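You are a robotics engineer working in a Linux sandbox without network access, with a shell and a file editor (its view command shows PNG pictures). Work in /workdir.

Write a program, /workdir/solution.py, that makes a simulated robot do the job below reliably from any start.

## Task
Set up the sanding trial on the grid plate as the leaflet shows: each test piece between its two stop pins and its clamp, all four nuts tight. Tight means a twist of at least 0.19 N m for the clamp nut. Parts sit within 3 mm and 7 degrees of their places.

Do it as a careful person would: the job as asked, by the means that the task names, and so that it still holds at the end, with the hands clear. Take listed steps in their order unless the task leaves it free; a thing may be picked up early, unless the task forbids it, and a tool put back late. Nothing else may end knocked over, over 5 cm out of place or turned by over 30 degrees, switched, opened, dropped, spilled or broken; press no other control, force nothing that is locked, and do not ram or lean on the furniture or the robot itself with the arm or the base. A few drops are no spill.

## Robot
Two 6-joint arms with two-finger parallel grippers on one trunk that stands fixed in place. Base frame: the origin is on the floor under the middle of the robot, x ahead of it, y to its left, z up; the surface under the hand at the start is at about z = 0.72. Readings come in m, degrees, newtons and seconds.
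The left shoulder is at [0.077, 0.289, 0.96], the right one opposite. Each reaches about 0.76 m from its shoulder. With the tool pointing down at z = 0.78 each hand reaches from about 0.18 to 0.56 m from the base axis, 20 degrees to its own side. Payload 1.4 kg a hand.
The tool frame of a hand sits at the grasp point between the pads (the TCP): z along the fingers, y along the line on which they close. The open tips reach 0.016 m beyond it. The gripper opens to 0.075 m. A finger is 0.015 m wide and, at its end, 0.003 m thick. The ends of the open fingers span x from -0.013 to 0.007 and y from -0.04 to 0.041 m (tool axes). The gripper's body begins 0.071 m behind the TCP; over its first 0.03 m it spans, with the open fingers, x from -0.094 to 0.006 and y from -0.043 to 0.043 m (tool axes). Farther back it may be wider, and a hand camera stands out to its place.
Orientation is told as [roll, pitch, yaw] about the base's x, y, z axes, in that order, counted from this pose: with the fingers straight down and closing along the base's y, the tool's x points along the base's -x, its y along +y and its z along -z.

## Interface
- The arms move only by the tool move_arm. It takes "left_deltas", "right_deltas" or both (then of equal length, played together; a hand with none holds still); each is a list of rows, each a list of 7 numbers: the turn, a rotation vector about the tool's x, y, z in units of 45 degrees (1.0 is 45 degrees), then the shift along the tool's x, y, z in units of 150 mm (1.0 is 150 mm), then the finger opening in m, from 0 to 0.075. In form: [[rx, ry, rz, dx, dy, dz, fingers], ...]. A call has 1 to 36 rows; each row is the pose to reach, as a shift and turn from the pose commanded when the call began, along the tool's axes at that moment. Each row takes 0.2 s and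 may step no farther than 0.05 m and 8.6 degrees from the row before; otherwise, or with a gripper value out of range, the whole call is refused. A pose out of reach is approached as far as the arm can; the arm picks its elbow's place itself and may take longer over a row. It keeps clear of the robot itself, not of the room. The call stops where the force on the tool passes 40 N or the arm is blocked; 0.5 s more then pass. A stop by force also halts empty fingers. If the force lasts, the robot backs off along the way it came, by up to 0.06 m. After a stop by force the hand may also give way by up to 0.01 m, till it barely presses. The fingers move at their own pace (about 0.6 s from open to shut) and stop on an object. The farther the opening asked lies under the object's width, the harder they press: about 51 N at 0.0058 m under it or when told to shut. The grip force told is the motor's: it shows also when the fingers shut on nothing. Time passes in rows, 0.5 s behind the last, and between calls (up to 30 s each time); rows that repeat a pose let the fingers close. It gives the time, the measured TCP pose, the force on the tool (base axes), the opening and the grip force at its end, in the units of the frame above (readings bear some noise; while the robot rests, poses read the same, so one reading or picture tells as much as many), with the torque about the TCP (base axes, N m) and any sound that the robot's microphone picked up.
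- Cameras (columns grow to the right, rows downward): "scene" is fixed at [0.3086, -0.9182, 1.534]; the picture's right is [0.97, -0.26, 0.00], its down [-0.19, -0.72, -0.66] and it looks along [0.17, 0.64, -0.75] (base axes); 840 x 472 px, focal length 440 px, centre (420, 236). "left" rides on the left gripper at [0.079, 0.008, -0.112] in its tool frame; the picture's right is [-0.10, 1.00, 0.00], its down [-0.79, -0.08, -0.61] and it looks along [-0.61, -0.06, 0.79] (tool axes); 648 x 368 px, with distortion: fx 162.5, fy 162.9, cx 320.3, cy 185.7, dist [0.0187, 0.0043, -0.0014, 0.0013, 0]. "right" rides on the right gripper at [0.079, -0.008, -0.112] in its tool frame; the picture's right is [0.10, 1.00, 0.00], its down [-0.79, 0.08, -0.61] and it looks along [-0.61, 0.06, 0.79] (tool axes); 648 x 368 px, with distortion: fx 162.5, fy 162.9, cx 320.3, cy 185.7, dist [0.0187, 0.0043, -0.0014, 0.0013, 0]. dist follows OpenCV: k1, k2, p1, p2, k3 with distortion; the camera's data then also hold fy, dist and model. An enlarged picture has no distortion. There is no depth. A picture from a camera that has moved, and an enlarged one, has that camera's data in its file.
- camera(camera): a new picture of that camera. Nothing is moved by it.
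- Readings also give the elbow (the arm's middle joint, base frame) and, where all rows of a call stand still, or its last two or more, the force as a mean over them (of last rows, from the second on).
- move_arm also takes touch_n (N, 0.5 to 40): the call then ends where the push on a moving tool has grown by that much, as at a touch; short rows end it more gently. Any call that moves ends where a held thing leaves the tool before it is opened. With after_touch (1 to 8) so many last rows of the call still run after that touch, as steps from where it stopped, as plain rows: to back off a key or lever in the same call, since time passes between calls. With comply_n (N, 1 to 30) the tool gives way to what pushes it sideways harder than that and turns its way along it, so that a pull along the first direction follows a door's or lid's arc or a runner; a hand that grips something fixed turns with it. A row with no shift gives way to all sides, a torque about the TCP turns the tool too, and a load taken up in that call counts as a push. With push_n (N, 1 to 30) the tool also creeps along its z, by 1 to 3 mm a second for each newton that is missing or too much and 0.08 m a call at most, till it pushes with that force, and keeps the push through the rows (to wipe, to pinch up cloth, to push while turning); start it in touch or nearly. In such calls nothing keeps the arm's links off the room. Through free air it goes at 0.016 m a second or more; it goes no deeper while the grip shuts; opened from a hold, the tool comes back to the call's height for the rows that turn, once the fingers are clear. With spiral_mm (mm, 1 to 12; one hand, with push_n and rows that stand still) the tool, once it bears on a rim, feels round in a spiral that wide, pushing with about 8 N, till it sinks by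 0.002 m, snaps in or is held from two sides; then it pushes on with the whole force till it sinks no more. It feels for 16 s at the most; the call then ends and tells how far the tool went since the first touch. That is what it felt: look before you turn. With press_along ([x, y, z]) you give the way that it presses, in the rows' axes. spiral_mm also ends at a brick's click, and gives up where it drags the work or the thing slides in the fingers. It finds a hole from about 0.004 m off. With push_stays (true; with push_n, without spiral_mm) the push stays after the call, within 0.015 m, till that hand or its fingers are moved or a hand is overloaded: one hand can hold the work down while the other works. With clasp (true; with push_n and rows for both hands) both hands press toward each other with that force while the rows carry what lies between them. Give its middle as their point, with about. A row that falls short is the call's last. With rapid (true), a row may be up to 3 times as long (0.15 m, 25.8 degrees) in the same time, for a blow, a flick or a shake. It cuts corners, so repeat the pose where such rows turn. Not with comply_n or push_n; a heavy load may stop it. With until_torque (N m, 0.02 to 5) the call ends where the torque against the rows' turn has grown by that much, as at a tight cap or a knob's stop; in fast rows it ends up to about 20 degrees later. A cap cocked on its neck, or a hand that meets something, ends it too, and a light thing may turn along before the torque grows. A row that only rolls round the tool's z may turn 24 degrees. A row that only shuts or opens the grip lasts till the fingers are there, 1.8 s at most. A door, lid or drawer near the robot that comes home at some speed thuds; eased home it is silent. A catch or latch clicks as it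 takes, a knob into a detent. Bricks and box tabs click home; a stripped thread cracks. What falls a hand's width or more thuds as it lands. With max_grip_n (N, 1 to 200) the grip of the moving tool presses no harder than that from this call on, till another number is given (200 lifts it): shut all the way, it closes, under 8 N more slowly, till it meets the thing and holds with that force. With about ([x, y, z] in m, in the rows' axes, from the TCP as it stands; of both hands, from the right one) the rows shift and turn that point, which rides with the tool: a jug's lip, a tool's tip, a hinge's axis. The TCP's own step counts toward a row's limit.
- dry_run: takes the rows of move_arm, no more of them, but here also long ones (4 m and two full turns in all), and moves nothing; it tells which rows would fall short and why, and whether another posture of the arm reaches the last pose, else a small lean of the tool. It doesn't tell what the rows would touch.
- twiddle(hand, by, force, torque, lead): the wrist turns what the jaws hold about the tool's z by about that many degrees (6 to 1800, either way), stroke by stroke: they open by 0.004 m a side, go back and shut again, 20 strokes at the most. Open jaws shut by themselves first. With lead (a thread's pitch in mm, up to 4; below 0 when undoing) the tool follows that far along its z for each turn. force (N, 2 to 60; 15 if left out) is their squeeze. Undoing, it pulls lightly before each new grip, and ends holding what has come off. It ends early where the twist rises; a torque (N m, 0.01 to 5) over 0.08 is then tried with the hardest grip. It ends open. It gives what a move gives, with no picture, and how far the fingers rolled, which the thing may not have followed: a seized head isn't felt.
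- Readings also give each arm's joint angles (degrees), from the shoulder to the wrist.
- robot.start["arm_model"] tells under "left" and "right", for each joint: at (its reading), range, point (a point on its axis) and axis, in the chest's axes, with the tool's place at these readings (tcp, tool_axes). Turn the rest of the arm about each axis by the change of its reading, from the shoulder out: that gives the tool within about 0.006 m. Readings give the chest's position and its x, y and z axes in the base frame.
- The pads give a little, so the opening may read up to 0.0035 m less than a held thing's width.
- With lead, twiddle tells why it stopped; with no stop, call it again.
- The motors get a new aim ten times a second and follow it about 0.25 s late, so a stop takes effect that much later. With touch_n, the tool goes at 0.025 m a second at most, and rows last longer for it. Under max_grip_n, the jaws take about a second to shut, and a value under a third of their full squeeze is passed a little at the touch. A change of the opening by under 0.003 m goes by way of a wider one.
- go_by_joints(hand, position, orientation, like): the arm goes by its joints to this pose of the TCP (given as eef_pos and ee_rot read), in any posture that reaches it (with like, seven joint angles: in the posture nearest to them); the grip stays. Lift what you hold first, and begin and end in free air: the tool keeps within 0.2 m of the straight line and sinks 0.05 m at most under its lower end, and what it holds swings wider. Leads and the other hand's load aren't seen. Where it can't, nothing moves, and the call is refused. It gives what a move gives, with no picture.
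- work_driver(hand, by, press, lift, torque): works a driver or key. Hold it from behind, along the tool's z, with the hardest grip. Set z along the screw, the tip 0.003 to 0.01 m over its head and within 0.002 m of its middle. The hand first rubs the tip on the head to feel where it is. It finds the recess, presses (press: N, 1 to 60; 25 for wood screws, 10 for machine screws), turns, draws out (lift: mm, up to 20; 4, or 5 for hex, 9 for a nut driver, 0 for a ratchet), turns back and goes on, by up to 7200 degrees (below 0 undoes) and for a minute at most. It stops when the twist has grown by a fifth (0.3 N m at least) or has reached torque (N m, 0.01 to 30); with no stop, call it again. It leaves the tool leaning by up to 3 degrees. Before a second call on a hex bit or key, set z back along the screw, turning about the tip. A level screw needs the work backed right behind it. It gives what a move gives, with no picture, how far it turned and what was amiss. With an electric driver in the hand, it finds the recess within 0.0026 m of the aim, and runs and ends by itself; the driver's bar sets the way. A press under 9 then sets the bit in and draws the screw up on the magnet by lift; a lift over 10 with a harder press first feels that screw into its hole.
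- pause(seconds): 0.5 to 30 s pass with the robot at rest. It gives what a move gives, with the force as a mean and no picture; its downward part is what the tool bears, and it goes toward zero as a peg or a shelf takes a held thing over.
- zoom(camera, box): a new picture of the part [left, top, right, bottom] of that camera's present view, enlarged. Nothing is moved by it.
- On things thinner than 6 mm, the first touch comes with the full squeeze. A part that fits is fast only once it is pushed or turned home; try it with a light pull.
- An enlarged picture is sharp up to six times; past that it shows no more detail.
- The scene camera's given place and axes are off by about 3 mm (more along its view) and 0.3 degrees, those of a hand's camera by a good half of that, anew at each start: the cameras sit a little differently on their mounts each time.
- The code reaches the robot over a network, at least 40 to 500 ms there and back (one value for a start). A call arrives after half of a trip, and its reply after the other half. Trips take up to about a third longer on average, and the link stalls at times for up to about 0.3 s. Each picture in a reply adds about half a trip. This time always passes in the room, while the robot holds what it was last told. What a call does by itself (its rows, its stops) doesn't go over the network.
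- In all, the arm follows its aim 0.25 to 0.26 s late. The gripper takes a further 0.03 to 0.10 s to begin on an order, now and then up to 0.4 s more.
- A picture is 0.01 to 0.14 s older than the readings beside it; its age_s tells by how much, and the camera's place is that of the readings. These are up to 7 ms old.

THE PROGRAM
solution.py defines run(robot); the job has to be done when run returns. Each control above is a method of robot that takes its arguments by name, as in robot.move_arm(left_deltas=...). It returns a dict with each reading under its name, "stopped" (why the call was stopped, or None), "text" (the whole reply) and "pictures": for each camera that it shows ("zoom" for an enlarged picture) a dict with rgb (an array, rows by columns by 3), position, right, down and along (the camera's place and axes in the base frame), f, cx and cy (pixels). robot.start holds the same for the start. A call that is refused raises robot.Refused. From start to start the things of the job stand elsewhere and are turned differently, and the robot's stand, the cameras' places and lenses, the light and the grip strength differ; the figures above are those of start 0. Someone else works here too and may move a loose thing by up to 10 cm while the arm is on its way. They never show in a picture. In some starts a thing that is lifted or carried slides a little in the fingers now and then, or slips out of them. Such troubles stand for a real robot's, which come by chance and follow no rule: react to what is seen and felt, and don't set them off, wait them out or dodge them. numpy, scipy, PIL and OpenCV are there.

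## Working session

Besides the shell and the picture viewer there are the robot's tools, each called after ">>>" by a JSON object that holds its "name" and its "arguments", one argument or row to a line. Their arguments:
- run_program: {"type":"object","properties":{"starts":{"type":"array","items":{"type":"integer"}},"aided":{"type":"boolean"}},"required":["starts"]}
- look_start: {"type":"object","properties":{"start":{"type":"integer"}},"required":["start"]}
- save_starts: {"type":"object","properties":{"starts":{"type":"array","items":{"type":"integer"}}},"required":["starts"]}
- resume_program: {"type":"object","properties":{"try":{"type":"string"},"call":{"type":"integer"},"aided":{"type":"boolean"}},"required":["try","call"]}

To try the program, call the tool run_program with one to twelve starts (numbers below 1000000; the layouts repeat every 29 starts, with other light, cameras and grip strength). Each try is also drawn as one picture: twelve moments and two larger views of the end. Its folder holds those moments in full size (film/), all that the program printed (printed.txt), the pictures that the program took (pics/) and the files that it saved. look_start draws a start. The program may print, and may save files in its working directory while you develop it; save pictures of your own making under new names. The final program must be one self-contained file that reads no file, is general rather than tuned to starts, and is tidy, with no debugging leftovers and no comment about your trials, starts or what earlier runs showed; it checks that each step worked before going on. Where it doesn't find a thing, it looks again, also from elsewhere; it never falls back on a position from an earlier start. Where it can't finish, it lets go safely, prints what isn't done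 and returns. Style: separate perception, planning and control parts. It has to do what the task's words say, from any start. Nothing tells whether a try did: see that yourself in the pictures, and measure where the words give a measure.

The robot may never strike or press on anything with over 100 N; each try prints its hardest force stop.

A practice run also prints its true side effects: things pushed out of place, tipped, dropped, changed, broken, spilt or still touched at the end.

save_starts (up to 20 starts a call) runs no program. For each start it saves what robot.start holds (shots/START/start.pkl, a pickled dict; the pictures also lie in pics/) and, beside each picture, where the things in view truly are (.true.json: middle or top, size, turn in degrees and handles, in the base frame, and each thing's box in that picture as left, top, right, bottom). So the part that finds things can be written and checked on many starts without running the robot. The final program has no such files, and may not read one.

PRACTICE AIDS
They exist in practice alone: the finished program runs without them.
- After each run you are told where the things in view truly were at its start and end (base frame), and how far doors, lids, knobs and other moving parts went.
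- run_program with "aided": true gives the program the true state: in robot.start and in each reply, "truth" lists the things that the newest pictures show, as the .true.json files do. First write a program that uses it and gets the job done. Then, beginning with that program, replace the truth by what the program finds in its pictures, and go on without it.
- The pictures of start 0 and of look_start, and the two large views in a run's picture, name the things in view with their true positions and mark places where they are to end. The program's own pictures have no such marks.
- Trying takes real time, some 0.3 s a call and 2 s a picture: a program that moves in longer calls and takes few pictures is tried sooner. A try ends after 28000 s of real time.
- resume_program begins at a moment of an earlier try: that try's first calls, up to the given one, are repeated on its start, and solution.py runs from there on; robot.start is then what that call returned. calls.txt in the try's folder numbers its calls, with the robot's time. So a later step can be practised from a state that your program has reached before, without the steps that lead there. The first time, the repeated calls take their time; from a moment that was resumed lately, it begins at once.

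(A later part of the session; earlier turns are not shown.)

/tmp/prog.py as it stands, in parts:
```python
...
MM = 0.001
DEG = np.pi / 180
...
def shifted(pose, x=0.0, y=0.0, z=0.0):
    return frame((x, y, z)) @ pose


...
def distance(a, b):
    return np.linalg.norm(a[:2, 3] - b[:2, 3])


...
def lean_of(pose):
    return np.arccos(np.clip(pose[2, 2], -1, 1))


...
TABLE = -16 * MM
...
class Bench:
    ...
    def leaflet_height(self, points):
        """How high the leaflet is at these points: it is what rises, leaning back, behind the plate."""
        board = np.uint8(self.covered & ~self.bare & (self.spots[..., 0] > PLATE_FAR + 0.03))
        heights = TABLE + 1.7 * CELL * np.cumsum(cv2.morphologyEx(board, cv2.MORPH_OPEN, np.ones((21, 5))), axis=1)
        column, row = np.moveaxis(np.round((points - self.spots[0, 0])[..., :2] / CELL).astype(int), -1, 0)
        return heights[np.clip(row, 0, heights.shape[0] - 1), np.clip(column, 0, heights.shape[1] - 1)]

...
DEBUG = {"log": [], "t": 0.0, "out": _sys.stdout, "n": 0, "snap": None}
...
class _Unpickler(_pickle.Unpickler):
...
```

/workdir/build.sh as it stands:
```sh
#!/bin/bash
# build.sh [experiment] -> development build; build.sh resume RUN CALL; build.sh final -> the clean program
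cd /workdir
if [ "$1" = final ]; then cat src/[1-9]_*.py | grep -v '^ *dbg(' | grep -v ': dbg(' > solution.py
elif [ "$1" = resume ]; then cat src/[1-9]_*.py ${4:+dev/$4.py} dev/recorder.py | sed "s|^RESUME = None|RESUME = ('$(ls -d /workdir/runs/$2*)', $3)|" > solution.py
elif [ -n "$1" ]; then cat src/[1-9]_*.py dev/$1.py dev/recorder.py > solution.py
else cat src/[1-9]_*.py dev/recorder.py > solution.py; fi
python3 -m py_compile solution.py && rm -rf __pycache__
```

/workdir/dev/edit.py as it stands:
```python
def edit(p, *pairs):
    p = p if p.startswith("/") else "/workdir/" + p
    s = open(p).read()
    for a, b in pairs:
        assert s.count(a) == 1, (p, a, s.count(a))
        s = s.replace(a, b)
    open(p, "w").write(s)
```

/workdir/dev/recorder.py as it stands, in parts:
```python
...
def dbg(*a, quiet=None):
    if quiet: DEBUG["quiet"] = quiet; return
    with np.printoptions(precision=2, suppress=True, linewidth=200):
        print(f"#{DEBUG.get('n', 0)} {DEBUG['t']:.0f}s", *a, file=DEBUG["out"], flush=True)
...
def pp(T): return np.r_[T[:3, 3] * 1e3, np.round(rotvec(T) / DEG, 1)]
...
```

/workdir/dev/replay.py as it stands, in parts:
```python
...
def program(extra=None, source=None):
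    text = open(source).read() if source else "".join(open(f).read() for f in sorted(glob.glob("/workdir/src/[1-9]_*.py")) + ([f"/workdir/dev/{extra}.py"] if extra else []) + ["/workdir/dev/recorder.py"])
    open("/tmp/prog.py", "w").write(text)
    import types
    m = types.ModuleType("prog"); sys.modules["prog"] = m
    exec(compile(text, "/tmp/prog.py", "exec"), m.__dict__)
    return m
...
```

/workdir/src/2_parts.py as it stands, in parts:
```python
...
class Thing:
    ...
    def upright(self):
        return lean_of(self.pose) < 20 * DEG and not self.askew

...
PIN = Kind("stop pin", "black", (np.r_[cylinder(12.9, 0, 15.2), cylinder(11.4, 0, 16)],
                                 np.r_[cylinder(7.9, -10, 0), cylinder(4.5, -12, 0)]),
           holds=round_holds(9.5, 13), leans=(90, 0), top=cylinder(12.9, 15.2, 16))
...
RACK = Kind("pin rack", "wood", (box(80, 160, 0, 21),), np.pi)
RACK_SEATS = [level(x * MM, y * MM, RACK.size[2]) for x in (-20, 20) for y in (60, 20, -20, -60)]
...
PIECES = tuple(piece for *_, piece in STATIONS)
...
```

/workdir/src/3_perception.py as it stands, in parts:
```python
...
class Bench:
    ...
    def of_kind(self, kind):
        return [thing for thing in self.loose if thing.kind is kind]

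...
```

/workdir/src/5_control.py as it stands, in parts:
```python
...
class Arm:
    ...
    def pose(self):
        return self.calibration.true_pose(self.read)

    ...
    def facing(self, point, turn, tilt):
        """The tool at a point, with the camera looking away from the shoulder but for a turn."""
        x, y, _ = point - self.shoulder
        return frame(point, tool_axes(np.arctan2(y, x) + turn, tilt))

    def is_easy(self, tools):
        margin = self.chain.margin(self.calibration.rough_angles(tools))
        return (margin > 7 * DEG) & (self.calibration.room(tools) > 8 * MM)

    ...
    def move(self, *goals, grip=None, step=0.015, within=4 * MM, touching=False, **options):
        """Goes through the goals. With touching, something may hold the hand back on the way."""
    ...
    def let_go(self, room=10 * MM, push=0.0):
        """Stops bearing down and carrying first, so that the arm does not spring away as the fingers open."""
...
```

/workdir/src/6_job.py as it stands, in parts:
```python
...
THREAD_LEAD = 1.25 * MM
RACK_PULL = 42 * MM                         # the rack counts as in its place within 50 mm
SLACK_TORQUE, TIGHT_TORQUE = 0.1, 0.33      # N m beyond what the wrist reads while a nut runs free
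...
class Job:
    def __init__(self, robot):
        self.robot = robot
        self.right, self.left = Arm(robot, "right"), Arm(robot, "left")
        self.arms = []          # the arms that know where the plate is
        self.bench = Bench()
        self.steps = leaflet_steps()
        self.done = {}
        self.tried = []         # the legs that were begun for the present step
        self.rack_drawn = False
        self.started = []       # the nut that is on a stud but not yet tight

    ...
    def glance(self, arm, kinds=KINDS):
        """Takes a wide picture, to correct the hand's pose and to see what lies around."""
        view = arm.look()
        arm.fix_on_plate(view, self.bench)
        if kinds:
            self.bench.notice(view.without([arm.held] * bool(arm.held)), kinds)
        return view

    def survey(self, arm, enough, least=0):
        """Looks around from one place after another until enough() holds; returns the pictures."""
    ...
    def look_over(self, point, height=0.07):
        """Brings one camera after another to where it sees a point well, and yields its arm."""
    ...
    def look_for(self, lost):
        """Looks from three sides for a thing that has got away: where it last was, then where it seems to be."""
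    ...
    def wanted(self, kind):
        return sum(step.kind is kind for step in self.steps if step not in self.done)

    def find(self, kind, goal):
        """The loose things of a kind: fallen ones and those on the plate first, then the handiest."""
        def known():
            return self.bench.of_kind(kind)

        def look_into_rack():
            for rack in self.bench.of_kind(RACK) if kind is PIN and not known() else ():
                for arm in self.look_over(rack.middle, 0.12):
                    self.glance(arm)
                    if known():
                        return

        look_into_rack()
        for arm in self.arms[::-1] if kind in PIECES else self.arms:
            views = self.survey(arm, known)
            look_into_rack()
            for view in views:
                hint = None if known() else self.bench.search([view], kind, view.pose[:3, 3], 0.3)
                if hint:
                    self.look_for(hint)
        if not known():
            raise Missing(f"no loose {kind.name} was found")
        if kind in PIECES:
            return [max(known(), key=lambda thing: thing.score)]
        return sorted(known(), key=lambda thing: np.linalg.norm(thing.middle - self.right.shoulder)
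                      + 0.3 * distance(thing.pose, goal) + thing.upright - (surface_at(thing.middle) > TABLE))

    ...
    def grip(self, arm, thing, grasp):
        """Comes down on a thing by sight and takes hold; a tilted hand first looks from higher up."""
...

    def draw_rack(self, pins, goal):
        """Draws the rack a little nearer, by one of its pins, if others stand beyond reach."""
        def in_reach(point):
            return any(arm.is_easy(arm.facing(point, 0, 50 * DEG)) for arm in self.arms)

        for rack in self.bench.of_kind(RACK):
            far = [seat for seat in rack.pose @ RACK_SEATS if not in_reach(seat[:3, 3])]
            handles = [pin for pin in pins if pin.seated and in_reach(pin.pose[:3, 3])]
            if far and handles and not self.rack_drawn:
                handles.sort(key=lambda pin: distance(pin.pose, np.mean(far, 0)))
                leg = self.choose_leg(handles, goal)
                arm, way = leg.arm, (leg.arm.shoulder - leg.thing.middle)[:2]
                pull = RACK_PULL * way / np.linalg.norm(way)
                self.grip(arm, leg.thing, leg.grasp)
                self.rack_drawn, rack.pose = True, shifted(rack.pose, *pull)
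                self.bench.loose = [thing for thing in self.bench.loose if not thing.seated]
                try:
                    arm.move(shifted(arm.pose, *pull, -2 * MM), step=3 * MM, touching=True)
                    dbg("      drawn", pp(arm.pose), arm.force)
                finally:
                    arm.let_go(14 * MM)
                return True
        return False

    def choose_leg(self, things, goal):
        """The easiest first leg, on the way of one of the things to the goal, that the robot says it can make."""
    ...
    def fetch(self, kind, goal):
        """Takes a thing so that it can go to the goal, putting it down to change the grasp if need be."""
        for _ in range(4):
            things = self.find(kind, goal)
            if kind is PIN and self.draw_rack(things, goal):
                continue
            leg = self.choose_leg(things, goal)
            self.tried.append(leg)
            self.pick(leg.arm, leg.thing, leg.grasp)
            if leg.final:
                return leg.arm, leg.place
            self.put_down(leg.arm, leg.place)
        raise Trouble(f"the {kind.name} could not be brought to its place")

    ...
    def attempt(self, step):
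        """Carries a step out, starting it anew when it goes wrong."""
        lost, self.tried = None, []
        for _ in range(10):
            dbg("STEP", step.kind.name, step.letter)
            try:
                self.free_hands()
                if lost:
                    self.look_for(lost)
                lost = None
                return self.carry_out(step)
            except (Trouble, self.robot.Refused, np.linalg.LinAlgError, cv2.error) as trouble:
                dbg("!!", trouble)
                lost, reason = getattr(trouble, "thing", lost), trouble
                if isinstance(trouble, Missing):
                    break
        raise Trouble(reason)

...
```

View /workdir/runs/047_start85/film.png

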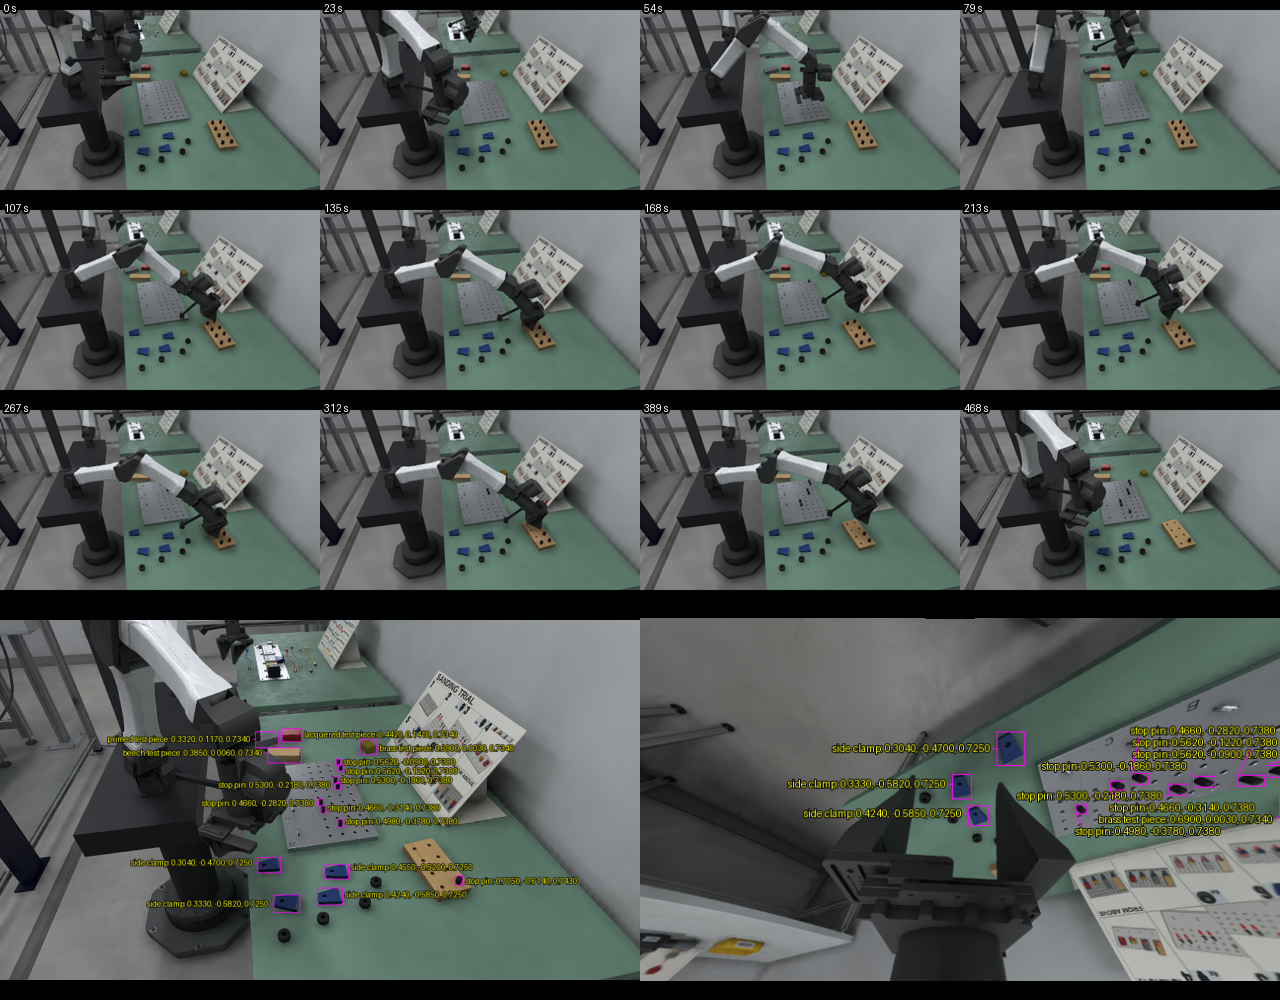

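```bash
cd /workdir; grep -n "drawn\|STEP\|leg \|knows pin rack" runs/047_start85/dbg.txt | cut -c1-190 | head -40; echo; n=$(grep -n "drawn" runs/047_start85/dbg.txt | cut -d: -f1); sed -n "$((n-26)),$((n+12))p" runs/047_start85/dbg.txt | cut -c1-170; echo ....; n=$(grep -n "drawn" runs/045_start56/dbg.txt | cut -d: -f1); sed -n "$((n-26)),$((n+12))p" runs/045_start56/dbg.txt | cut -c1-170
```

```text
55:#39 84s    knows pin rack [ 676.54 -563.64  719.38    1.6     0.1   176.6 ] 0.9
58:#39 84s STEP stop pin A
71:#41 88s    knows pin rack [ 676.91 -565.48  719.54    1.5     0.1   176.6 ] 0.9
89:#41 88s    knows pin rack [ 712.34 -564.9   719.79    1.3    -0.    176.7 ] 0.9
97:#41 88s       leg right final cost 2.9 tilts [50, 50] yaws -18 30 width 13 27
109:#54 107s       drawn [ 216.33 -241.36   33.37   20.2   125.4   -10.  ] [ 4.5 -1.9 -1.8]
125:#62 120s    knows pin rack [ 660.61 -561.78  718.79   -1.7     0.1  -173.4 ] 0.9
141:#62 120s    knows pin rack [ 696.16 -560.62  719.93   -1.4     0.1  -173.2 ] 0.9
147:#62 120s       leg right final cost 1.8 tilts [40, 40] yaws -23 15 width 13 27
181:#91 162s STEP stop pin A
192:#91 162s    knows pin rack [ 660.12 -561.17  718.65   -1.6     0.2  -173.5 ] 0.91
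211:#91 162s    knows pin rack [ 695.85 -560.23  719.94   -1.3     0.1  -173.3 ] 0.91
220:#91 162s       leg right final cost 2.3 tilts [45, 45] yaws -23 15 width 13 27
256:#122 207s STEP stop pin B
267:#122 207s    knows pin rack [ 660.15 -560.74  718.37   -1.6     0.2  -173.5 ] 0.91
286:#122 207s    knows pin rack [ 695.85 -560.23  719.94   -1.3     0.1  -173.3 ] 0.91
295:#122 207s       leg right final cost 1.4 tilts [35, 35] yaws -23 15 width 13 27
331:#156 254s STEP stop pin B
342:#156 254s    knows pin rack [ 660.07 -560.4   717.64   -1.7     0.2  -173.4 ] 0.85
360:#156 254s    knows pin rack [ 695.66 -560.39  719.76   -1.4     0.   -173.3 ] 0.85
368:#156 254s       leg right final cost 2.3 tilts [45, 45] yaws -23 15 width 13 27
400:#184 295s STEP stop pin C
411:#184 295s    knows pin rack [ 659.9  -560.73  718.     -1.7     0.2  -173.5 ] 0.85
428:#184 295s    knows pin rack [ 695.66 -560.39  719.76   -1.4     0.   -173.3 ] 0.85
435:#184 295s       leg right final cost 2.9 tilts [50, 50] yaws -23 -15 width 13 27
469:#215 340s STEP stop pin C
480:#215 340s    knows pin rack [ 659.88 -560.45  718.03   -1.7     0.2  -173.4 ] 0.85
496:#215 340s    knows pin rack [ 695.66 -560.39  719.76   -1.4     0.   -173.3 ] 0.85
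502:#215 340s       leg right final cost 3.0 tilts [50, 50] yaws -23 0 width 13 27
533:#243 382s STEP stop pin D
544:#243 382s    knows pin rack [ 659.64 -560.67  718.09   -1.8     0.2  -173.5 ] 0.85
559:#243 382s    knows pin rack [ 695.66 -560.39  719.76   -1.4     0.   -173.3 ] 0.85
564:#243 382s       leg right final cost 3.8 tilts [50, 50] yaws -23 -15 width 13 27
600:#275 427s STEP stop pin D
611:#275 427s    knows pin rack [ 659.49 -560.85  718.14   -1.7     0.1  -173.5 ] 0.85
625:#275 427s    knows pin rack [ 695.66 -560.39  719.76   -1.4     0.   -173.3 ] 0.85
630:#275 427s STEP stop pin D
654:#285 459s    knows pin rack [ 660.17 -562.66  717.92   -1.8     0.1  -173.8 ] 0.93
669:#285 459s    knows pin rack [ 696.78 -561.25  719.85   -1.4    -0.   -173.5 ] 0.93
690:    leg = self.choose_leg(things, goal)

#41 88s    knows clamp [ 347.94 -585.34  719.92   -0.1     0.9   -17.1 ] 0.92
#41 88s    knows clamp [ 317.75 -473.42  720.4     0.      0.9     1.9 ] 0.9
#41 88s    knows clamp [ 438.2  -589.65  718.5     0.      0.9     0.8 ] 0.87
#41 88s    knows nut [ 334.86 -663.33  722.94   -0.      0.9    -0.  ] 0.75
#41 88s    knows nut [ 416.22 -640.48  721.64   -0.      0.9    -0.  ] 0.75
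#41 88s    knows nut [ 550.44 -572.56  719.5    -0.      0.9    -0.  ] 0.83
#41 88s    knows pin rack [ 712.34 -564.9   719.79    1.3    -0.    176.7 ] 0.9
#41 88s    knows clamp [ 468.57 -525.29  718.01   -0.      0.9    -2.2 ] 0.72
#41 88s    knows nut [ 511.23 -620.13  720.13   -0.      0.9    -0.  ] 0.81
#41 88s    knows stop pin [ 728.59 -626.08  731.99    1.3    -0.    176.7 ] 0.81
#41 88s    knows stop pin [ 730.73 -586.11  731.98    1.3    -0.    176.7 ] 0.81
#41 88s    knows stop pin [ 733.   -546.15  731.97    1.3    -0.    176.7 ] 0.81
#41 88s    knows stop pin [ 735.58 -506.32  731.95    1.3    -0.    176.7 ] 0.75
#41 88s    knows stop pin [ 695.56 -504.13  732.56    1.3    -0.    176.7 ] 0.73
#41 88s       leg right final cost 2.9 tilts [50, 50] yaws -18 30 width 13 27
#45 94s          move miss [-0.12 -1.55  2.75 -0.06 -0.15 -0.22] way 80 [-1.4 -0.1  0.7]
#46 94s       plate [0. 0. 0. 0. 0. 0.] sd [0.85 0.99 1.5 ] 0.0 0
#47 94s       spot [ 0.94  0.07  0.37 -0.01  0.    0.  ] 0.87 z 5.6
#48 98s          move miss [-2.61  0.89 -1.9   0.13  0.52 -0.11] way 68 [-0.4 -0.1  0.9]
#49 98s       spot [ 0.08 -0.5  -0.87 -0.04  0.01 -0.  ] 0.98 z 4.7
#50 100s          move miss [ 0.1  -1.14  0.61  0.1   0.11 -0.23] way 18 [-5.8  2.1  0.5]
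#50 100s       settle [-0.52 -0.05 -0.82 -0.08 -0.11  0.12] [-5.8  2.1  0.5]
#51 100s       spot [ 0.3  -0.25  0.08 -0.02  0.01  0.  ] 0.98 z 4.8
#52 103s       closed 0.0113 [ 4.4 -1.2 -0.2]
#53 103s       hold [-0.28 -0.01 -0.05  0.3   0.22 -0.35] 0.95
#54 107s          move miss [ 7.42 -3.04 13.75 -0.78 -2.5   0.09] way 42 [ 4.5 -1.9 -1.8]
#54 107s       drawn [ 216.33 -241.36   33.37   20.2   125.4   -10.  ] [ 4.5 -1.9 -1.8]
#57 112s          move miss [ 1.12  0.32  3.63 -0.02 -0.41  0.27] way 21 [ 3.  -0.8 -0.9]
#59 116s          move miss [-1.57  0.17 -4.85 -0.01  0.43 -0.02] way 88 [-5.   2.6 -0.4]
#60 116s       plate [0. 0. 0. 0. 0. 0.] sd [0.83 0.92 1.3 ] 0.0 0
#61 120s          move miss [-0.69 -0.45  4.37 -0.16 -0.36 -0.17] way 117 [ 4.7 -1.6  0.4]
#62 120s       plate [ 1.05 -0.35  0.8   0.15 -0.22  0.02] sd [0.24 0.24 0.36] 0.77 45
#62 120s    knows beech test piece [369.15   4.37 728.03   1.7    0.2  167.  ] 0.89
#62 120s    knows primed test piece [316.68 113.68 729.02   0.2    1.1   19.2 ] 0.97
#62 120s    knows lacquered test piece [425.71 137.23 726.85  -0.1    1.1   -9.9 ] 1.0
#62 120s    knows brass test piece [673.49  -1.63 721.94   0.2    1.1   15.8 ] 0.86
#62 120s    knows clamp [ 312.3  -585.1   720.17   -0.2     1.1   -17.3 ] 0.92
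#62 120s    knows clamp [ 282.56 -473.06  720.76    0.      1.1     1.6 ] 0.9
#62 120s    knows clamp [ 402.54 -589.77  718.39    0.      1.1     0.6 ] 0.87
....
#96 275s    knows nut [ 529.3  -614.71  725.03   -0.4     0.9     1.  ] 0.88
#96 275s    knows beech test piece [407.99   6.03 728.61   1.3    0.7  168.4 ] 0.85
#96 275s    knows stop pin [ 745.07 -615.77  737.09    1.3     0.6   177.7 ] 0.88
#96 275s    knows stop pin [ 746.42 -575.76  736.84    1.3     0.6   177.7 ] 0.83
#96 275s    knows stop pin [ 752.24 -537.78  736.27    1.4     0.7   177.7 ] 0.88
#96 275s    knows stop pin [ 749.71 -495.1   735.97    1.4     0.7   177.7 ] 0.88
#96 275s    knows stop pin [ 705.82 -616.79  737.71    1.3     0.6   177.7 ] 0.88
#96 275s    knows stop pin [ 706.63 -574.16  737.4     1.3     0.6   177.7 ] 0.77
#96 275s    knows stop pin [ 708.63 -533.74  736.88    1.4     0.7   177.7 ] 0.77
#96 275s    knows stop pin [ 710.13 -493.8   736.57    1.4     0.7   177.7 ] 0.78
#96 275s       leg right final cost 2.5 tilts [45, 45] yaws -18 15 width 13 27
#99 282s          move miss [ 1.27  0.28 -1.12  0.08 -0.04  0.19] way 262 [ 2.1 -0.2  0.7]
#100 282s       plate [0. 0. 0. 0. 0. 0.] sd [0.63 0.85 0.87] 0.0 0
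#101 282s       spot [ 2.8  -1.06  0.11 -0.02  0.   -0.  ] 0.92 z 5.3
#102 285s          move miss [-2.13  1.17 -5.23  0.2   0.34  0.19] way 49 [ 1.6 -1.3  0.3]
#103 285s       spot [ 0.32 -0.17 -0.77  0.02 -0.    0.  ] 0.99 z 4.5
#104 288s          move miss [ 1.38 -1.62  3.03 -0.35 -0.02 -0.17] way 15 [-5.5  2.3  0.8]
#104 288s       settle [-1.33  1.88 -2.92  0.34  0.01  0.18] [-5.5  2.3  0.8]
#105 289s          move miss [-0.25 -0.47  2.23 -0.04 -0.12 -0.02] way 4 [-3.   1.6 -0.9]
#105 289s       settle [-0.01 -0.02 -2.17  0.03  0.12 -0.03] [-3.   1.6 -0.9]
#106 290s          move miss [ 1.63  0.59 -0.37 -0.13 -0.19  0.04] way 2 [-15.6   6.9   1.6]
#106 290s       settle [-1.11  0.6   0.46  0.13  0.19  0.07] [-15.6   6.9   1.6]
#107 290s       spot [ 0.44  0.13 -0.78  0.02 -0.01 -0.  ] 0.96 z 3.7
#108 292s       closed 0.0113 [ 1.  -0.4 -0.2]
#109 292s       hold [-0.34 -0.13  0.2   0.15  0.44 -0.22] 1.0
#110 296s          move miss [ 6.8  -4.09  9.93 -0.98 -2.28 -0.02] way 41 [-3.8  1.9 -0.4]
#110 296s       drawn [ 173.94 -315.3    28.89   20.9   130.9    -9.4 ] [-3.8  1.9 -0.4]
#113 301s          move miss [ 0.44 -0.1   0.11  0.09  0.09  0.06] way 26 [ 0.9  0.2 -1. ]
#114 303s          move miss [-2.29  1.95 -3.77 -0.07  0.28 -0.03] way 28 [-17.1   6.4   0.3]
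#115 303s       plate [0. 0. 0. 0. 0. 0.] sd [0.63 0.84 0.81] 0.0 0
#115 303s    knows primed test piece [315.71 113.93 728.47   0.3    1.2   19.1 ] 0.91
#115 303s    knows lacquered test piece [425.57 136.93 726.21   0.1    1.3   -9.7 ] 0.84
#115 303s    knows brass test piece [673.2   -3.29 720.48   0.3    1.2   15.9 ] 0.69
#115 303s    knows clamp [ 310.09 -584.9   718.19   -0.1     1.2   -17.4 ] 0.86
#115 303s    knows clamp [ 279.73 -473.13  719.04    0.1     1.2     1.5 ] 0.91
#115 303s    knows clamp [ 434.31 -525.21  715.73    0.1     1.2    -4.3 ] 0.62
#115 303s    knows nut [ 296.86 -663.61  721.07    0.1     1.2    -0.5 ] 1.0
#115 303s    knows nut [ 378.93 -641.83  719.34    0.1     1.2    -0.5 ] 0.84
#115 303s    knows pin rack [ 645.4  -560.05  716.02    1.8     0.1   165.5 ] 0.66
```

```bash
cd /workdir; sed -n 615,673p runs/047_start85/dbg.txt | grep -v "move miss\|knows" | cut -c1-170; cat dev/recorder.py
```

```text
#275 427s !! the stop pin lies where no hand can take it
#275 427s STEP stop pin D
#277 431s       plate [0. 0. 0. 0. 0. 0.] sd [0.63 0.75 0.72] 0.0 0
#277 431s    search stop pin [ 172. -299.  -10.] 90 0.48 [ 280. -167.   40.] 60 0.72
#279 437s       plate [0. 0. 0. 0. 0. 0.] sd [0.53 0.83 0.77] 0.0 0
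#281 441s       plate [ 0.66 -1.    0.07 -0.09 -0.23  0.12] sd [0.12 0.29 0.33] 0.81 26
#283 447s       plate [ 1.84  0.1   0.96 -0.02 -0.41  0.02] sd [0.19 0.49 0.44] 0.94 2
#283 447s    search stop pin [ 400. -120.  -10.] 90 0.62 [328.  -4.  51.] 48 0.86
#285 459s       plate [0. 0. 0. 0. 0. 0.] sd [0.49 0.81 0.69] 0.0 0
#285 459s    search stop pin [ 403. -157.  -10.] 90 0.75 [320.  61.  30.] 26 0.77

# ---- development harness (not part of the final program)
import pickle as _pickle, sys as _sys, traceback as _tb, time as _time
DEBUG = {"log": [], "t": 0.0, "out": _sys.stdout, "n": 0, "snap": None}
RESUME = None
def _pack(o):
    if isinstance(o, dict):
        return {k: (("png", cv2.imencode(".png", v)[1].tobytes()) if k == "rgb" else _pack(v)) for k, v in o.items()}
    return o
class _Pickler(_pickle.Pickler):
    def persistent_id(self, o):
        if isinstance(o, type) and globals().get(o.__name__) is o and o.__module__ == Kind.__module__: return ("class", o.__name__)
        if isinstance(o, Kind): return ("kind", o.name)
        if type(o).__name__ in ("Recorder", "Replay"): return ("robot", None)
class _Unpickler(_pickle.Unpickler):
    def persistent_load(self, key):
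        if key[0] == "class": return globals()[key[1]]
        if key[0] == "kind": return [k for k in globals().values() if isinstance(k, Kind) and k.name == key[1]][0]
        return DEBUG["robot"]
_attempt, _init = Job.attempt, Job.__init__
def _attempt2(self, step, *a):
    if DEBUG["snap"]:
        for arm in self.arms: arm.wide.log = arm.wide.log[:1, :1]
        with open(f"{DEBUG['snap']}/snap_{DEBUG['n']}.pkl", "wb") as f: _Pickler(f).dump(self.__dict__)
    return _attempt(self, step, *a)
Job.attempt = _attempt2
def _init2(self, robot):
    if not RESUME: return _init(self, robot)
    DEBUG["robot"] = robot; DEBUG["n"] = robot.n = RESUME[1]
    self.__dict__.update(_Unpickler(open(f"{RESUME[0]}/snap_{RESUME[1]}.pkl", "rb")).load())
    Job.get_ready = lambda self: None
    self.__dict__.setdefault("rack_drawn", False)
    for c in (self.right.chain, self.left.chain):
        c.hinges = np.zeros((6, 4, 4)); c.hinges[:, :3, :3] = np.cross(np.eye(3), c.axes[:, None]); c.hinges[:, :3, 3] = np.cross(c.points, c.axes)
    for k, v in Bench().__dict__.items(): self.bench.__dict__.setdefault(k, v)
Job.__init__ = _init2
class Recorder:
    def __init__(self, robot):
        self._robot, self.start, self.Refused = robot, robot.start, robot.Refused
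        self._f = open("calls.pkl", "wb"); _pickle.dump(_pack(dict(self.start)), self._f); self.n = 0
    def __getattr__(self, name):
        def call(**kw):
            self.n += 1; DEBUG["n"] = self.n
            try: r = getattr(self._robot, name)(**kw)
            except self.Refused as e:
                _pickle.dump((name, kw, str(e)), self._f); self._f.flush(); dbg("REFUSED", name, e); raise
            DEBUG["t"] = r.get("time_s", DEBUG["t"]); DEBUG["last"] = r
            _pickle.dump((name, kw, _pack(dict(r))), self._f); self._f.flush()
            extra = [l for l in r["text"].split("\n") if name not in ("zoom", "camera") and not any(l.startswith(p) for p in ("left_", "right_", "chest", "time_s", "left joints allow", "right joints allow", "every row is in", "stops so far"))]
            if extra or r["stopped"]: dbg("        >>", name, extra or r["stopped"])
            return r
        return call
def dbg(*a, quiet=None):
    if quiet: DEBUG["quiet"] = quiet; return
    with np.printoptions(precision=2, suppress=True, linewidth=200):
        print(f"#{DEBUG.get('n', 0)} {DEBUG['t']:.0f}s", *a, file=DEBUG["out"], flush=True)
def tw(t): return np.asarray(t)[:6] * [1e3, 1e3, 1e3, 1 / DEG, 1 / DEG, 1 / DEG]
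def pp(T): return np.r_[T[:3, 3] * 1e3, np.round(rotvec(T) / DEG, 1)]
_run = run
def run(robot):
    DEBUG["out"] = open("dbg.txt", "w"); DEBUG["snap"] = "."
    try: _run(Recorder(robot))
    except Exception as e:
        dbg(_tb.format_exc()); print("CRASH", repr(e))
```

```bash
cd /workdir; python3 dev/show.py 047_start85 41 46 2>&1 | tail -2; cat dev/plantest.py; cat dev/expdrop.py
```

```text
"""Offline: does every thing of the known layouts have a plan?"""
import sys; sys.path.insert(0,'/workdir/dev')
from replay import *
import json
m = program(); np.set_printoptions(precision=2, suppress=True, linewidth=200)
from prog import *
m.DEBUG["out"] = open("/dev/null", "w")
class R:
    def __init__(s, start): s.start = start
def world(s):
    start = pickle.load(open(f'/workdir/shots/{s}/start.pkl', 'rb'))
    job = Job(R(start))
    plate = None; job.arms = [job.right, job.left]
    for c in ('scene', 'left', 'right'):
        pic = start['pictures'][c]
        match, plate = find_plate(View(pic, colour_cast(pic["rgb"])))
        if match > 0.9: break
    if plate is None: return None
    for arm in job.arms: arm.calibration = Calibration(arm.chain, arm.angles, plate)
    T = {}
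    for c in ('scene', 'left', 'right'):
        for t in json.load(open(f'/workdir/shots/{s}/pics/000_{c}.true.json'))['things']: T[(t['name'], tuple(t['centre']))] = t
    for t in T.values():
        kind = {'beech': BEECH, 'primed': PRIMED, 'brass': BRASS, 'lacquered': LACQUERED, 'stop': PIN, 'side': CLAMP}[t['name'].split()[0]]
        x, y, z = t['centre']
        if kind is PIN: pose = level(x, y, 0.741)
        else: pose = level(x, y, 0.72, (t['yaw'] + 90) * DEG) @ kind.resting()
        job.bench.loose.append(Thing(kind, inv(plate) @ pose, seated=kind is PIN))
    b = apply(plate, job.bench.spots)
    job.bench.bare[:] = (b[..., 0] > 0.2) & (b[..., 0] < 0.65) & (np.abs(b[..., 1] + 0.2) < 0.55) & ~((job.bench.spots[..., 0] > 0.24) & (np.abs(job.bench.spots[..., 1]) < 0.2))
    return job, plate
if __name__ == "__main__":
  for s in [int(a) for a in sys.argv[1:] if a.isdigit()]:
    w = world(s)
    if w is None: print(s, "no plate"); continue
    job, plate = w
    print(s, "plate", m.pp(plate))
    for step in job.steps:
        if step.kind in PIECES or (step.kind is CLAMP):
            thing = job.bench.of_kind(step.kind)[0]
            legs = plan_legs(job.arms, job.bench, thing, step.place, 0.014, False, [])
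            leg = next(legs, None) or next(plan_legs(job.arms, job.bench, thing, step.place, 0.014, True, []), None)
            q = m.DEBUG.get("quiet")
            if leg is None: print("   ", step.kind.name, step.letter, "NO PLAN")
            elif q[4] > 4 or not leg.final or "v" in sys.argv: print("   ", step.kind.name, step.letter, *q[1:])
            job.bench.loose.remove(thing); job.bench.placed.append(Thing(step.kind, step.place))
        elif step.kind is PIN:
            thing = job.find(PIN, step.place)[0]
            leg = next(plan_legs(job.arms, job.bench, thing, step.place, 0.014, False, []), None); q = m.DEBUG.get("quiet")
            if leg is None: print("   ", step.kind.name, step.letter, "NO PLAN")
            elif q[4] > 4 or not leg.final or "v" in sys.argv: print("   ", step.kind.name, step.letter, *q[1:])
            job.bench.loose.remove(thing); job.bench.placed.append(Thing(step.kind, step.place, seated=True))
        else:
            print("    nut", step.letter, [(arm.side, round(np.arcsin(hold[0, 2]) / DEG), len(turning_range(arm, step.place, hold)) * 5) for arm, hold in ways_to_turn(job.arms, step.place)[:1]], end="\n" if step.letter == "D" else "")

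# ---- experiment: drops every thing once
import os as _os
DROP = dict(rng=np.random.default_rng(int(_os.getcwd().split("start")[-1]) + int(_os.getcwd().split("/")[-1][:3])), step=None, left=0)
_carry, _bring, _attempt0 = Job.carry_out, Job.bring, Job.attempt
def _attempt3(self, step):
    DROP["left"] = DROP["rng"].random() < (0.12 if step.kind in (PIN, NUT) else 1)
    try: _attempt0(self, step)
    except Trouble as t:
        dbg("!! GAVE UP", t); self.book(step, Thing(step.kind, step.place, seated=step.kind is PIN)); self.started.clear()
Job.attempt = _attempt3
def _bring2(self, arm, place):
    if DROP["left"]:
        DROP["left"] = 0; rng = DROP["rng"]
        share = 1 - 0.6 * rng.random() ** 1.5
        a, b = arm.pose, arm.raised(place @ arm.hold)
        goal = nudge(twist_between(a, b, a[:3, 3]) * share, a[:3, 3]) @ a
        goal = shifted(goal, *rng.normal(size=2) * 0.008)
        if share and arm.is_easy(goal): arm.move(goal)
        thing, arm.held = arm.held, None; arm.calibration.load = 0
        arm.set_grip(min(OPEN, arm.opening + 0.012)); self.robot.pause(seconds=1.5)
        r = self.robot.camera(camera=arm.side)
        dbg("!! DROP", thing.kind.name, round(share, 2), pp(thing.pose))
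        name = {PIN: "stop pin", NUT: "clamp nut", CLAMP: "side clamp"}.get(thing.kind, thing.kind.name)
        T = r.get("truth") or []
        for t in T if isinstance(T, list) else T["things"]:
            if t["name"] == name: dbg("   truth", apply(inv(arm.calibration.plate), t["centre"]) / MM, {k: v for k, v in t.items() if k in ("size", "yaw", "tilt")})
        raise Lost(thing, "was dropped")
    return _bring(self, arm, place)
Job.bring = _bring2
Job.tighten = lambda self, place: 0.0
```

View /workdir/pics/show.png

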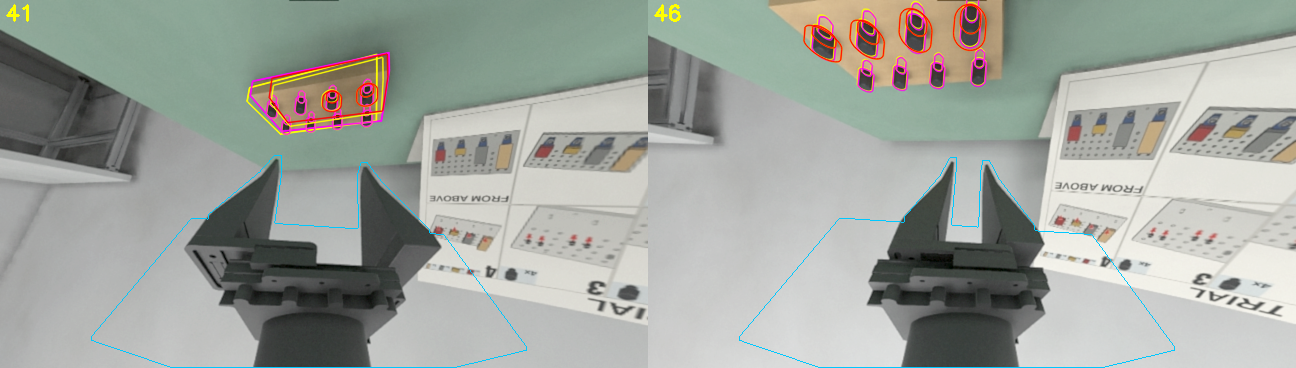

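```bash
cd /workdir; python3 - <<'EOF'
import sys; sys.path.insert(0,'dev')
from edit import edit
edit('src/2_parts.py', ("        return lean_of(self.pose) < 20 * DEG and not self.askew", "        return not (self.askew or lean_of(self.pose) > 20 * DEG)"))
edit('src/6_job.py',
("RACK_PULL = 42 * MM                         # the rack counts as in its place within 50 mm",
 "RACK_PULL = 43 * MM                         # the rack counts as in its place within 50 mm"),
("        self.rack_drawn = False\n", "        self.rack_stops = []    # where the pin rack stood each time before it was drawn nearer\n"),
("""    def find(self, kind, goal):
        \"\"\"The loose things of a kind: fallen ones and those on the plate first, then the handiest.\"\"\"
        def known():
            return self.bench.of_kind(kind)

        def look_into_rack():
            for rack in self.bench.of_kind(RACK) if kind is PIN and not known() else ():
                for arm in self.look_over(rack.middle, 0.12):
                    self.glance(arm)
                    if known():
                        return

        look_into_rack()
        for arm in self.arms[::-1] if kind in PIECES else self.arms:
            views = self.survey(arm, known)
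            look_into_rack()
""", """    def look_into_rack(self, count):
        \"\"\"Looks at the rack from nearby until so many pins are known.\"\"\"
        for rack in self.bench.of_kind(RACK) if len(self.bench.of_kind(PIN)) < count else ():
            for arm in self.look_over(rack.middle, 0.12):
                self.glance(arm)
                if len(self.bench.of_kind(PIN)) >= count:
                    return

    def find(self, kind, goal):
        \"\"\"The loose things of a kind: fallen ones and those on the plate first, then the handiest.\"\"\"
        def known():
            return self.bench.of_kind(kind)

        self.look_into_rack(kind is PIN)
        for arm in self.arms[::-1] if kind in PIECES else self.arms:
            views = self.survey(arm, known)
            self.look_into_rack(kind is PIN)
"""),
("""    def draw_rack(self, pins, goal):
        \"\"\"Draws the rack a little nearer, by one of its pins, if others stand beyond reach.\"\"\"
        def in_reach(point):
            return any(arm.is_easy(arm.facing(point, 0, 50 * DEG)) for arm in self.arms)

        for rack in self.bench.of_kind(RACK):
            far = [seat for seat in rack.pose @ RACK_SEATS if not in_reach(seat[:3, 3])]
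            handles = [pin for pin in pins if pin.seated and in_reach(pin.pose[:3, 3])]
            if far and handles and not self.rack_drawn:
                handles.sort(key=lambda pin: distance(pin.pose, np.mean(far, 0)))
                leg = self.choose_leg(handles, goal)
                arm, way = leg.arm, (leg.arm.shoulder - leg.thing.middle)[:2]
                pull = RACK_PULL * way / np.linalg.norm(way)
                self.grip(arm, leg.thing, leg.grasp)
                self.rack_drawn, rack.pose = True, shifted(rack.pose, *pull)
                self.bench.loose = [thing for thing in self.bench.loose if not thing.seated]
                try:
                    arm.move(shifted(arm.pose, *pull, -2 * MM), step=3 * MM, touching=True)
                    dbg("      drawn", pp(arm.pose), arm.force)
                finally:
                    arm.let_go(14 * MM)
                return True
        return False
""", """    def draw_rack(self, rack, goal):
        \"\"\"Draws the rack a little nearer, by one of its pins, if others stand beyond reach; tells whether it did.\"\"\"
        def in_reach(pose):
            return any(arm.is_easy(arm.facing(pose[:3, 3], 0, 50 * DEG)) for arm in self.arms)

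        far = [seat for seat in rack.pose @ RACK_SEATS if not in_reach(seat)]
        if not far or len(self.rack_stops) > 1:
            return False
        self.look_into_rack(self.wanted(PIN))
        leeway = RACK_PULL - sum(distance(rack.pose, pose) for pose in self.rack_stops)
        handles = [pin for pin in self.bench.of_kind(PIN) if pin.seated and in_reach(pin.pose)]
        if leeway < 10 * MM or not handles:
            return False
        leg = self.choose_leg(sorted(handles, key=lambda pin: distance(pin.pose, np.mean(far, 0))), goal)
        arm, way = leg.arm, (leg.arm.shoulder - leg.thing.middle)[:2]
        pull = leeway * way / np.linalg.norm(way)
        self.grip(arm, leg.thing, leg.grasp)
        self.rack_stops.append(rack.pose)
        rack.pose = shifted(rack.pose, *0.7 * pull)
        self.bench.loose = [thing for thing in self.bench.loose if not thing.seated]
        try:
            arm.move(shifted(arm.pose, *pull, -5 * MM), step=3 * MM, touching=True)
            dbg("      drawn", pp(arm.pose), arm.force)
        finally:
            arm.let_go(14 * MM)
        return True
"""),
("""        for _ in range(4):
            things = self.find(kind, goal)
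            if kind is PIN and self.draw_rack(things, goal):
                continue
            leg = self.choose_leg(things, goal)
""", """        for _ in range(4):
            self.find(kind, goal)
            if kind is PIN and any(self.draw_rack(rack, goal) for rack in self.bench.of_kind(RACK)):
                continue
            leg = self.choose_leg(self.find(kind, goal), goal)
"""),
("""                if lost:
                    self.look_for(lost)""", """                if lost and not lost.seated:
                    self.look_for(lost)"""),
)
EOF
sed -i 's/self.__dict__.setdefault("rack_drawn", False)/self.__dict__.setdefault("rack_stops", [])/' dev/recorder.py
./build.sh; cat dev/replay.py | head -60
```

```text
"""Replays a recorded try against the present source, offline."""
import pickle, sys, cv2, numpy as np, glob, os
def unpack(o):
    if isinstance(o, dict):
        return {k: (cv2.imdecode(np.frombuffer(v[1], np.uint8), cv2.IMREAD_COLOR) if k == "rgb" else unpack(v)) for k, v in o.items()}
    return o
def records(path):
    with open(path, "rb") as f:
        while True:
            try: yield pickle.load(f)
            except EOFError: return
class End(BaseException): pass
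class Refused(Exception): pass
class Replay:
    Refused = Refused
    def __init__(self, folder, debug, stop=None, hook=None):
        self.it = records(folder + "/calls.pkl"); self.start = unpack(next(self.it)); self.n = 0; self.debug = debug; self.stop = stop
        self.pics = {}; self.hook = hook
    def __getattr__(self, name):
        def call(**kw):
            if self.stop is not None and self.n >= self.stop: raise End("stop")
            try: n, k, r = next(self.it)
            except StopIteration: raise End("end of record")
            self.n += 1; self.debug["n"] = self.n
            if n != name: raise End(f"call {self.n}: recorded {n}, now {name}")
            if isinstance(r, str): raise Refused(r)
            r = unpack(r); self.debug["t"] = r.get("time_s", self.debug["t"]); self.debug["last"] = r
            return r
        return call
def program(extra=None, source=None):
    text = open(source).read() if source else "".join(open(f).read() for f in sorted(glob.glob("/workdir/src/[1-9]_*.py")) + ([f"/workdir/dev/{extra}.py"] if extra else []) + ["/workdir/dev/recorder.py"])
    open("/tmp/prog.py", "w").write(text)
    import types
    m = types.ModuleType("prog"); sys.modules["prog"] = m
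    exec(compile(text, "/tmp/prog.py", "exec"), m.__dict__)
    return m
def rgb_of(view): return np.clip(np.exp(view.log) - 6, 0, 255).astype(np.uint8)
def draw(view, solids, im=None, k=1, colour=(255, 0, 255), gamma=1.0):
    if im is None:
        im = cv2.resize((255 * (rgb_of(view) / 255.) ** gamma).astype(np.uint8), None, fx=k, fy=k, interpolation=cv2.INTER_CUBIC)
    for s in solids:
        p = np.clip((view.pixels(s) + 0.5) * k - 0.5, -5000, 5000)
        cv2.polylines(im, [cv2.convexHull(np.round(p * 16).astype(np.int32))], True, colour, 1, cv2.LINE_AA, shift=4)
    return im
def sheet(ims, cols, name):
    h = max(i.shape[0] for i in ims); w = max(i.shape[1] for i in ims)
    out = np.zeros((h * -(-len(ims) // cols), w * cols, 3), np.uint8)
    for n, i in enumerate(ims): out[n // cols * h:n // cols * h + i.shape[0], n % cols * w:n % cols * w + i.shape[1]] = i
    cv2.imwrite(f"/workdir/pics/{name}.png", out[:, :, ::-1])
if __name__ == "__main__":
    m = program()
    try: m._run(Replay(sys.argv[1], m.DEBUG))
    except End as e: print("END", e)
```

```bash
cd /workdir; python3 - <<'EOF'
import sys; sys.path.insert(0,'dev')
from edit import edit
edit('src/6_job.py', ("""        self.look_into_rack(kind is PIN)
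        for arm in self.arms[::-1] if kind in PIECES else self.arms:
            views = self.survey(arm, known)
            self.look_into_rack(kind is PIN)
""", """        pins_needed = 1 if kind is PIN else 0
        self.look_into_rack(pins_needed)
        for arm in self.arms[::-1] if kind in PIECES else self.arms:
            views = self.survey(arm, known)
            self.look_into_rack(pins_needed)
"""))
EOF
cat > dev/snaptest.py <<'EOF'
import sys; sys.path.insert(0,'/workdir/dev')
from replay import *
m = program(); np.set_printoptions(precision=1, suppress=True, linewidth=200)
from prog import *
m.DEBUG["out"] = open("/dev/null", "w"); m.DEBUG["robot"] = None
def load(run, n=None):
    snaps = sorted(int(f.split('_')[-1][:-4]) for f in glob.glob(f'/workdir/runs/{run}/snap_*.pkl'))
    n = snaps[n] if n is not None and n not in snaps else n
    job = Job.__new__(Job); job.__dict__.update(m._Unpickler(open(f'/workdir/runs/{run}/snap_{n}.pkl', 'rb')).load())
    job.__dict__.setdefault('rack_stops', [])
    return job
if __name__ == "__main__":
    job = load('047_start85', 275)
    print(job.bench.leaflet_height(np.array([(280, -167, 40), (328, -4, 51), (320, 61, 30), (403, -157, -10), (400, -120, -10)]) * MM) / MM)
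    for run in sorted(os.path.basename(f) for f in glob.glob('/workdir/runs/04[167]_start*')):
        for k in (0, 4):
            try: job = load(run, k)
            except Exception as e: print(run, 'skip', repr(e)[:60]); break
            hs = [(t.kind.name, int(job.bench.leaflet_height(t.middle) / MM)) for t in job.bench.loose if job.bench.leaflet_height(t.middle) > TABLE]
            print(run, k, hs)
EOF
python3 dev/snaptest.py 2>&1 | tail -50
```

```text
[-16.  35.  35. 137. 137.]
041_start19 skip IndexError('list index out of range')
041_start20 skip IndexError('list index out of range')
041_start21 skip IndexError('list index out of range')
041_start22 skip IndexError('list index out of range')
041_start23 skip IndexError('list index out of range')
041_start24 skip IndexError('list index out of range')
041_start25 skip IndexError('list index out of range')
041_start26 skip IndexError('list index out of range')
041_start27 skip IndexError('list index out of range')
041_start28 skip IndexError('list index out of range')
046_start51 0 []
046_start51 4 []
046_start52 0 []
046_start52 4 []
046_start53 0 []
046_start53 4 []
046_start54 0 []
046_start54 4 []
047_start42 0 []
047_start42 4 []
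047_start48 0 []
047_start48 4 []
047_start50 0 []
047_start50 4 []
047_start60 0 []
047_start60 4 []
047_start85 0 []
047_start85 4 []
```

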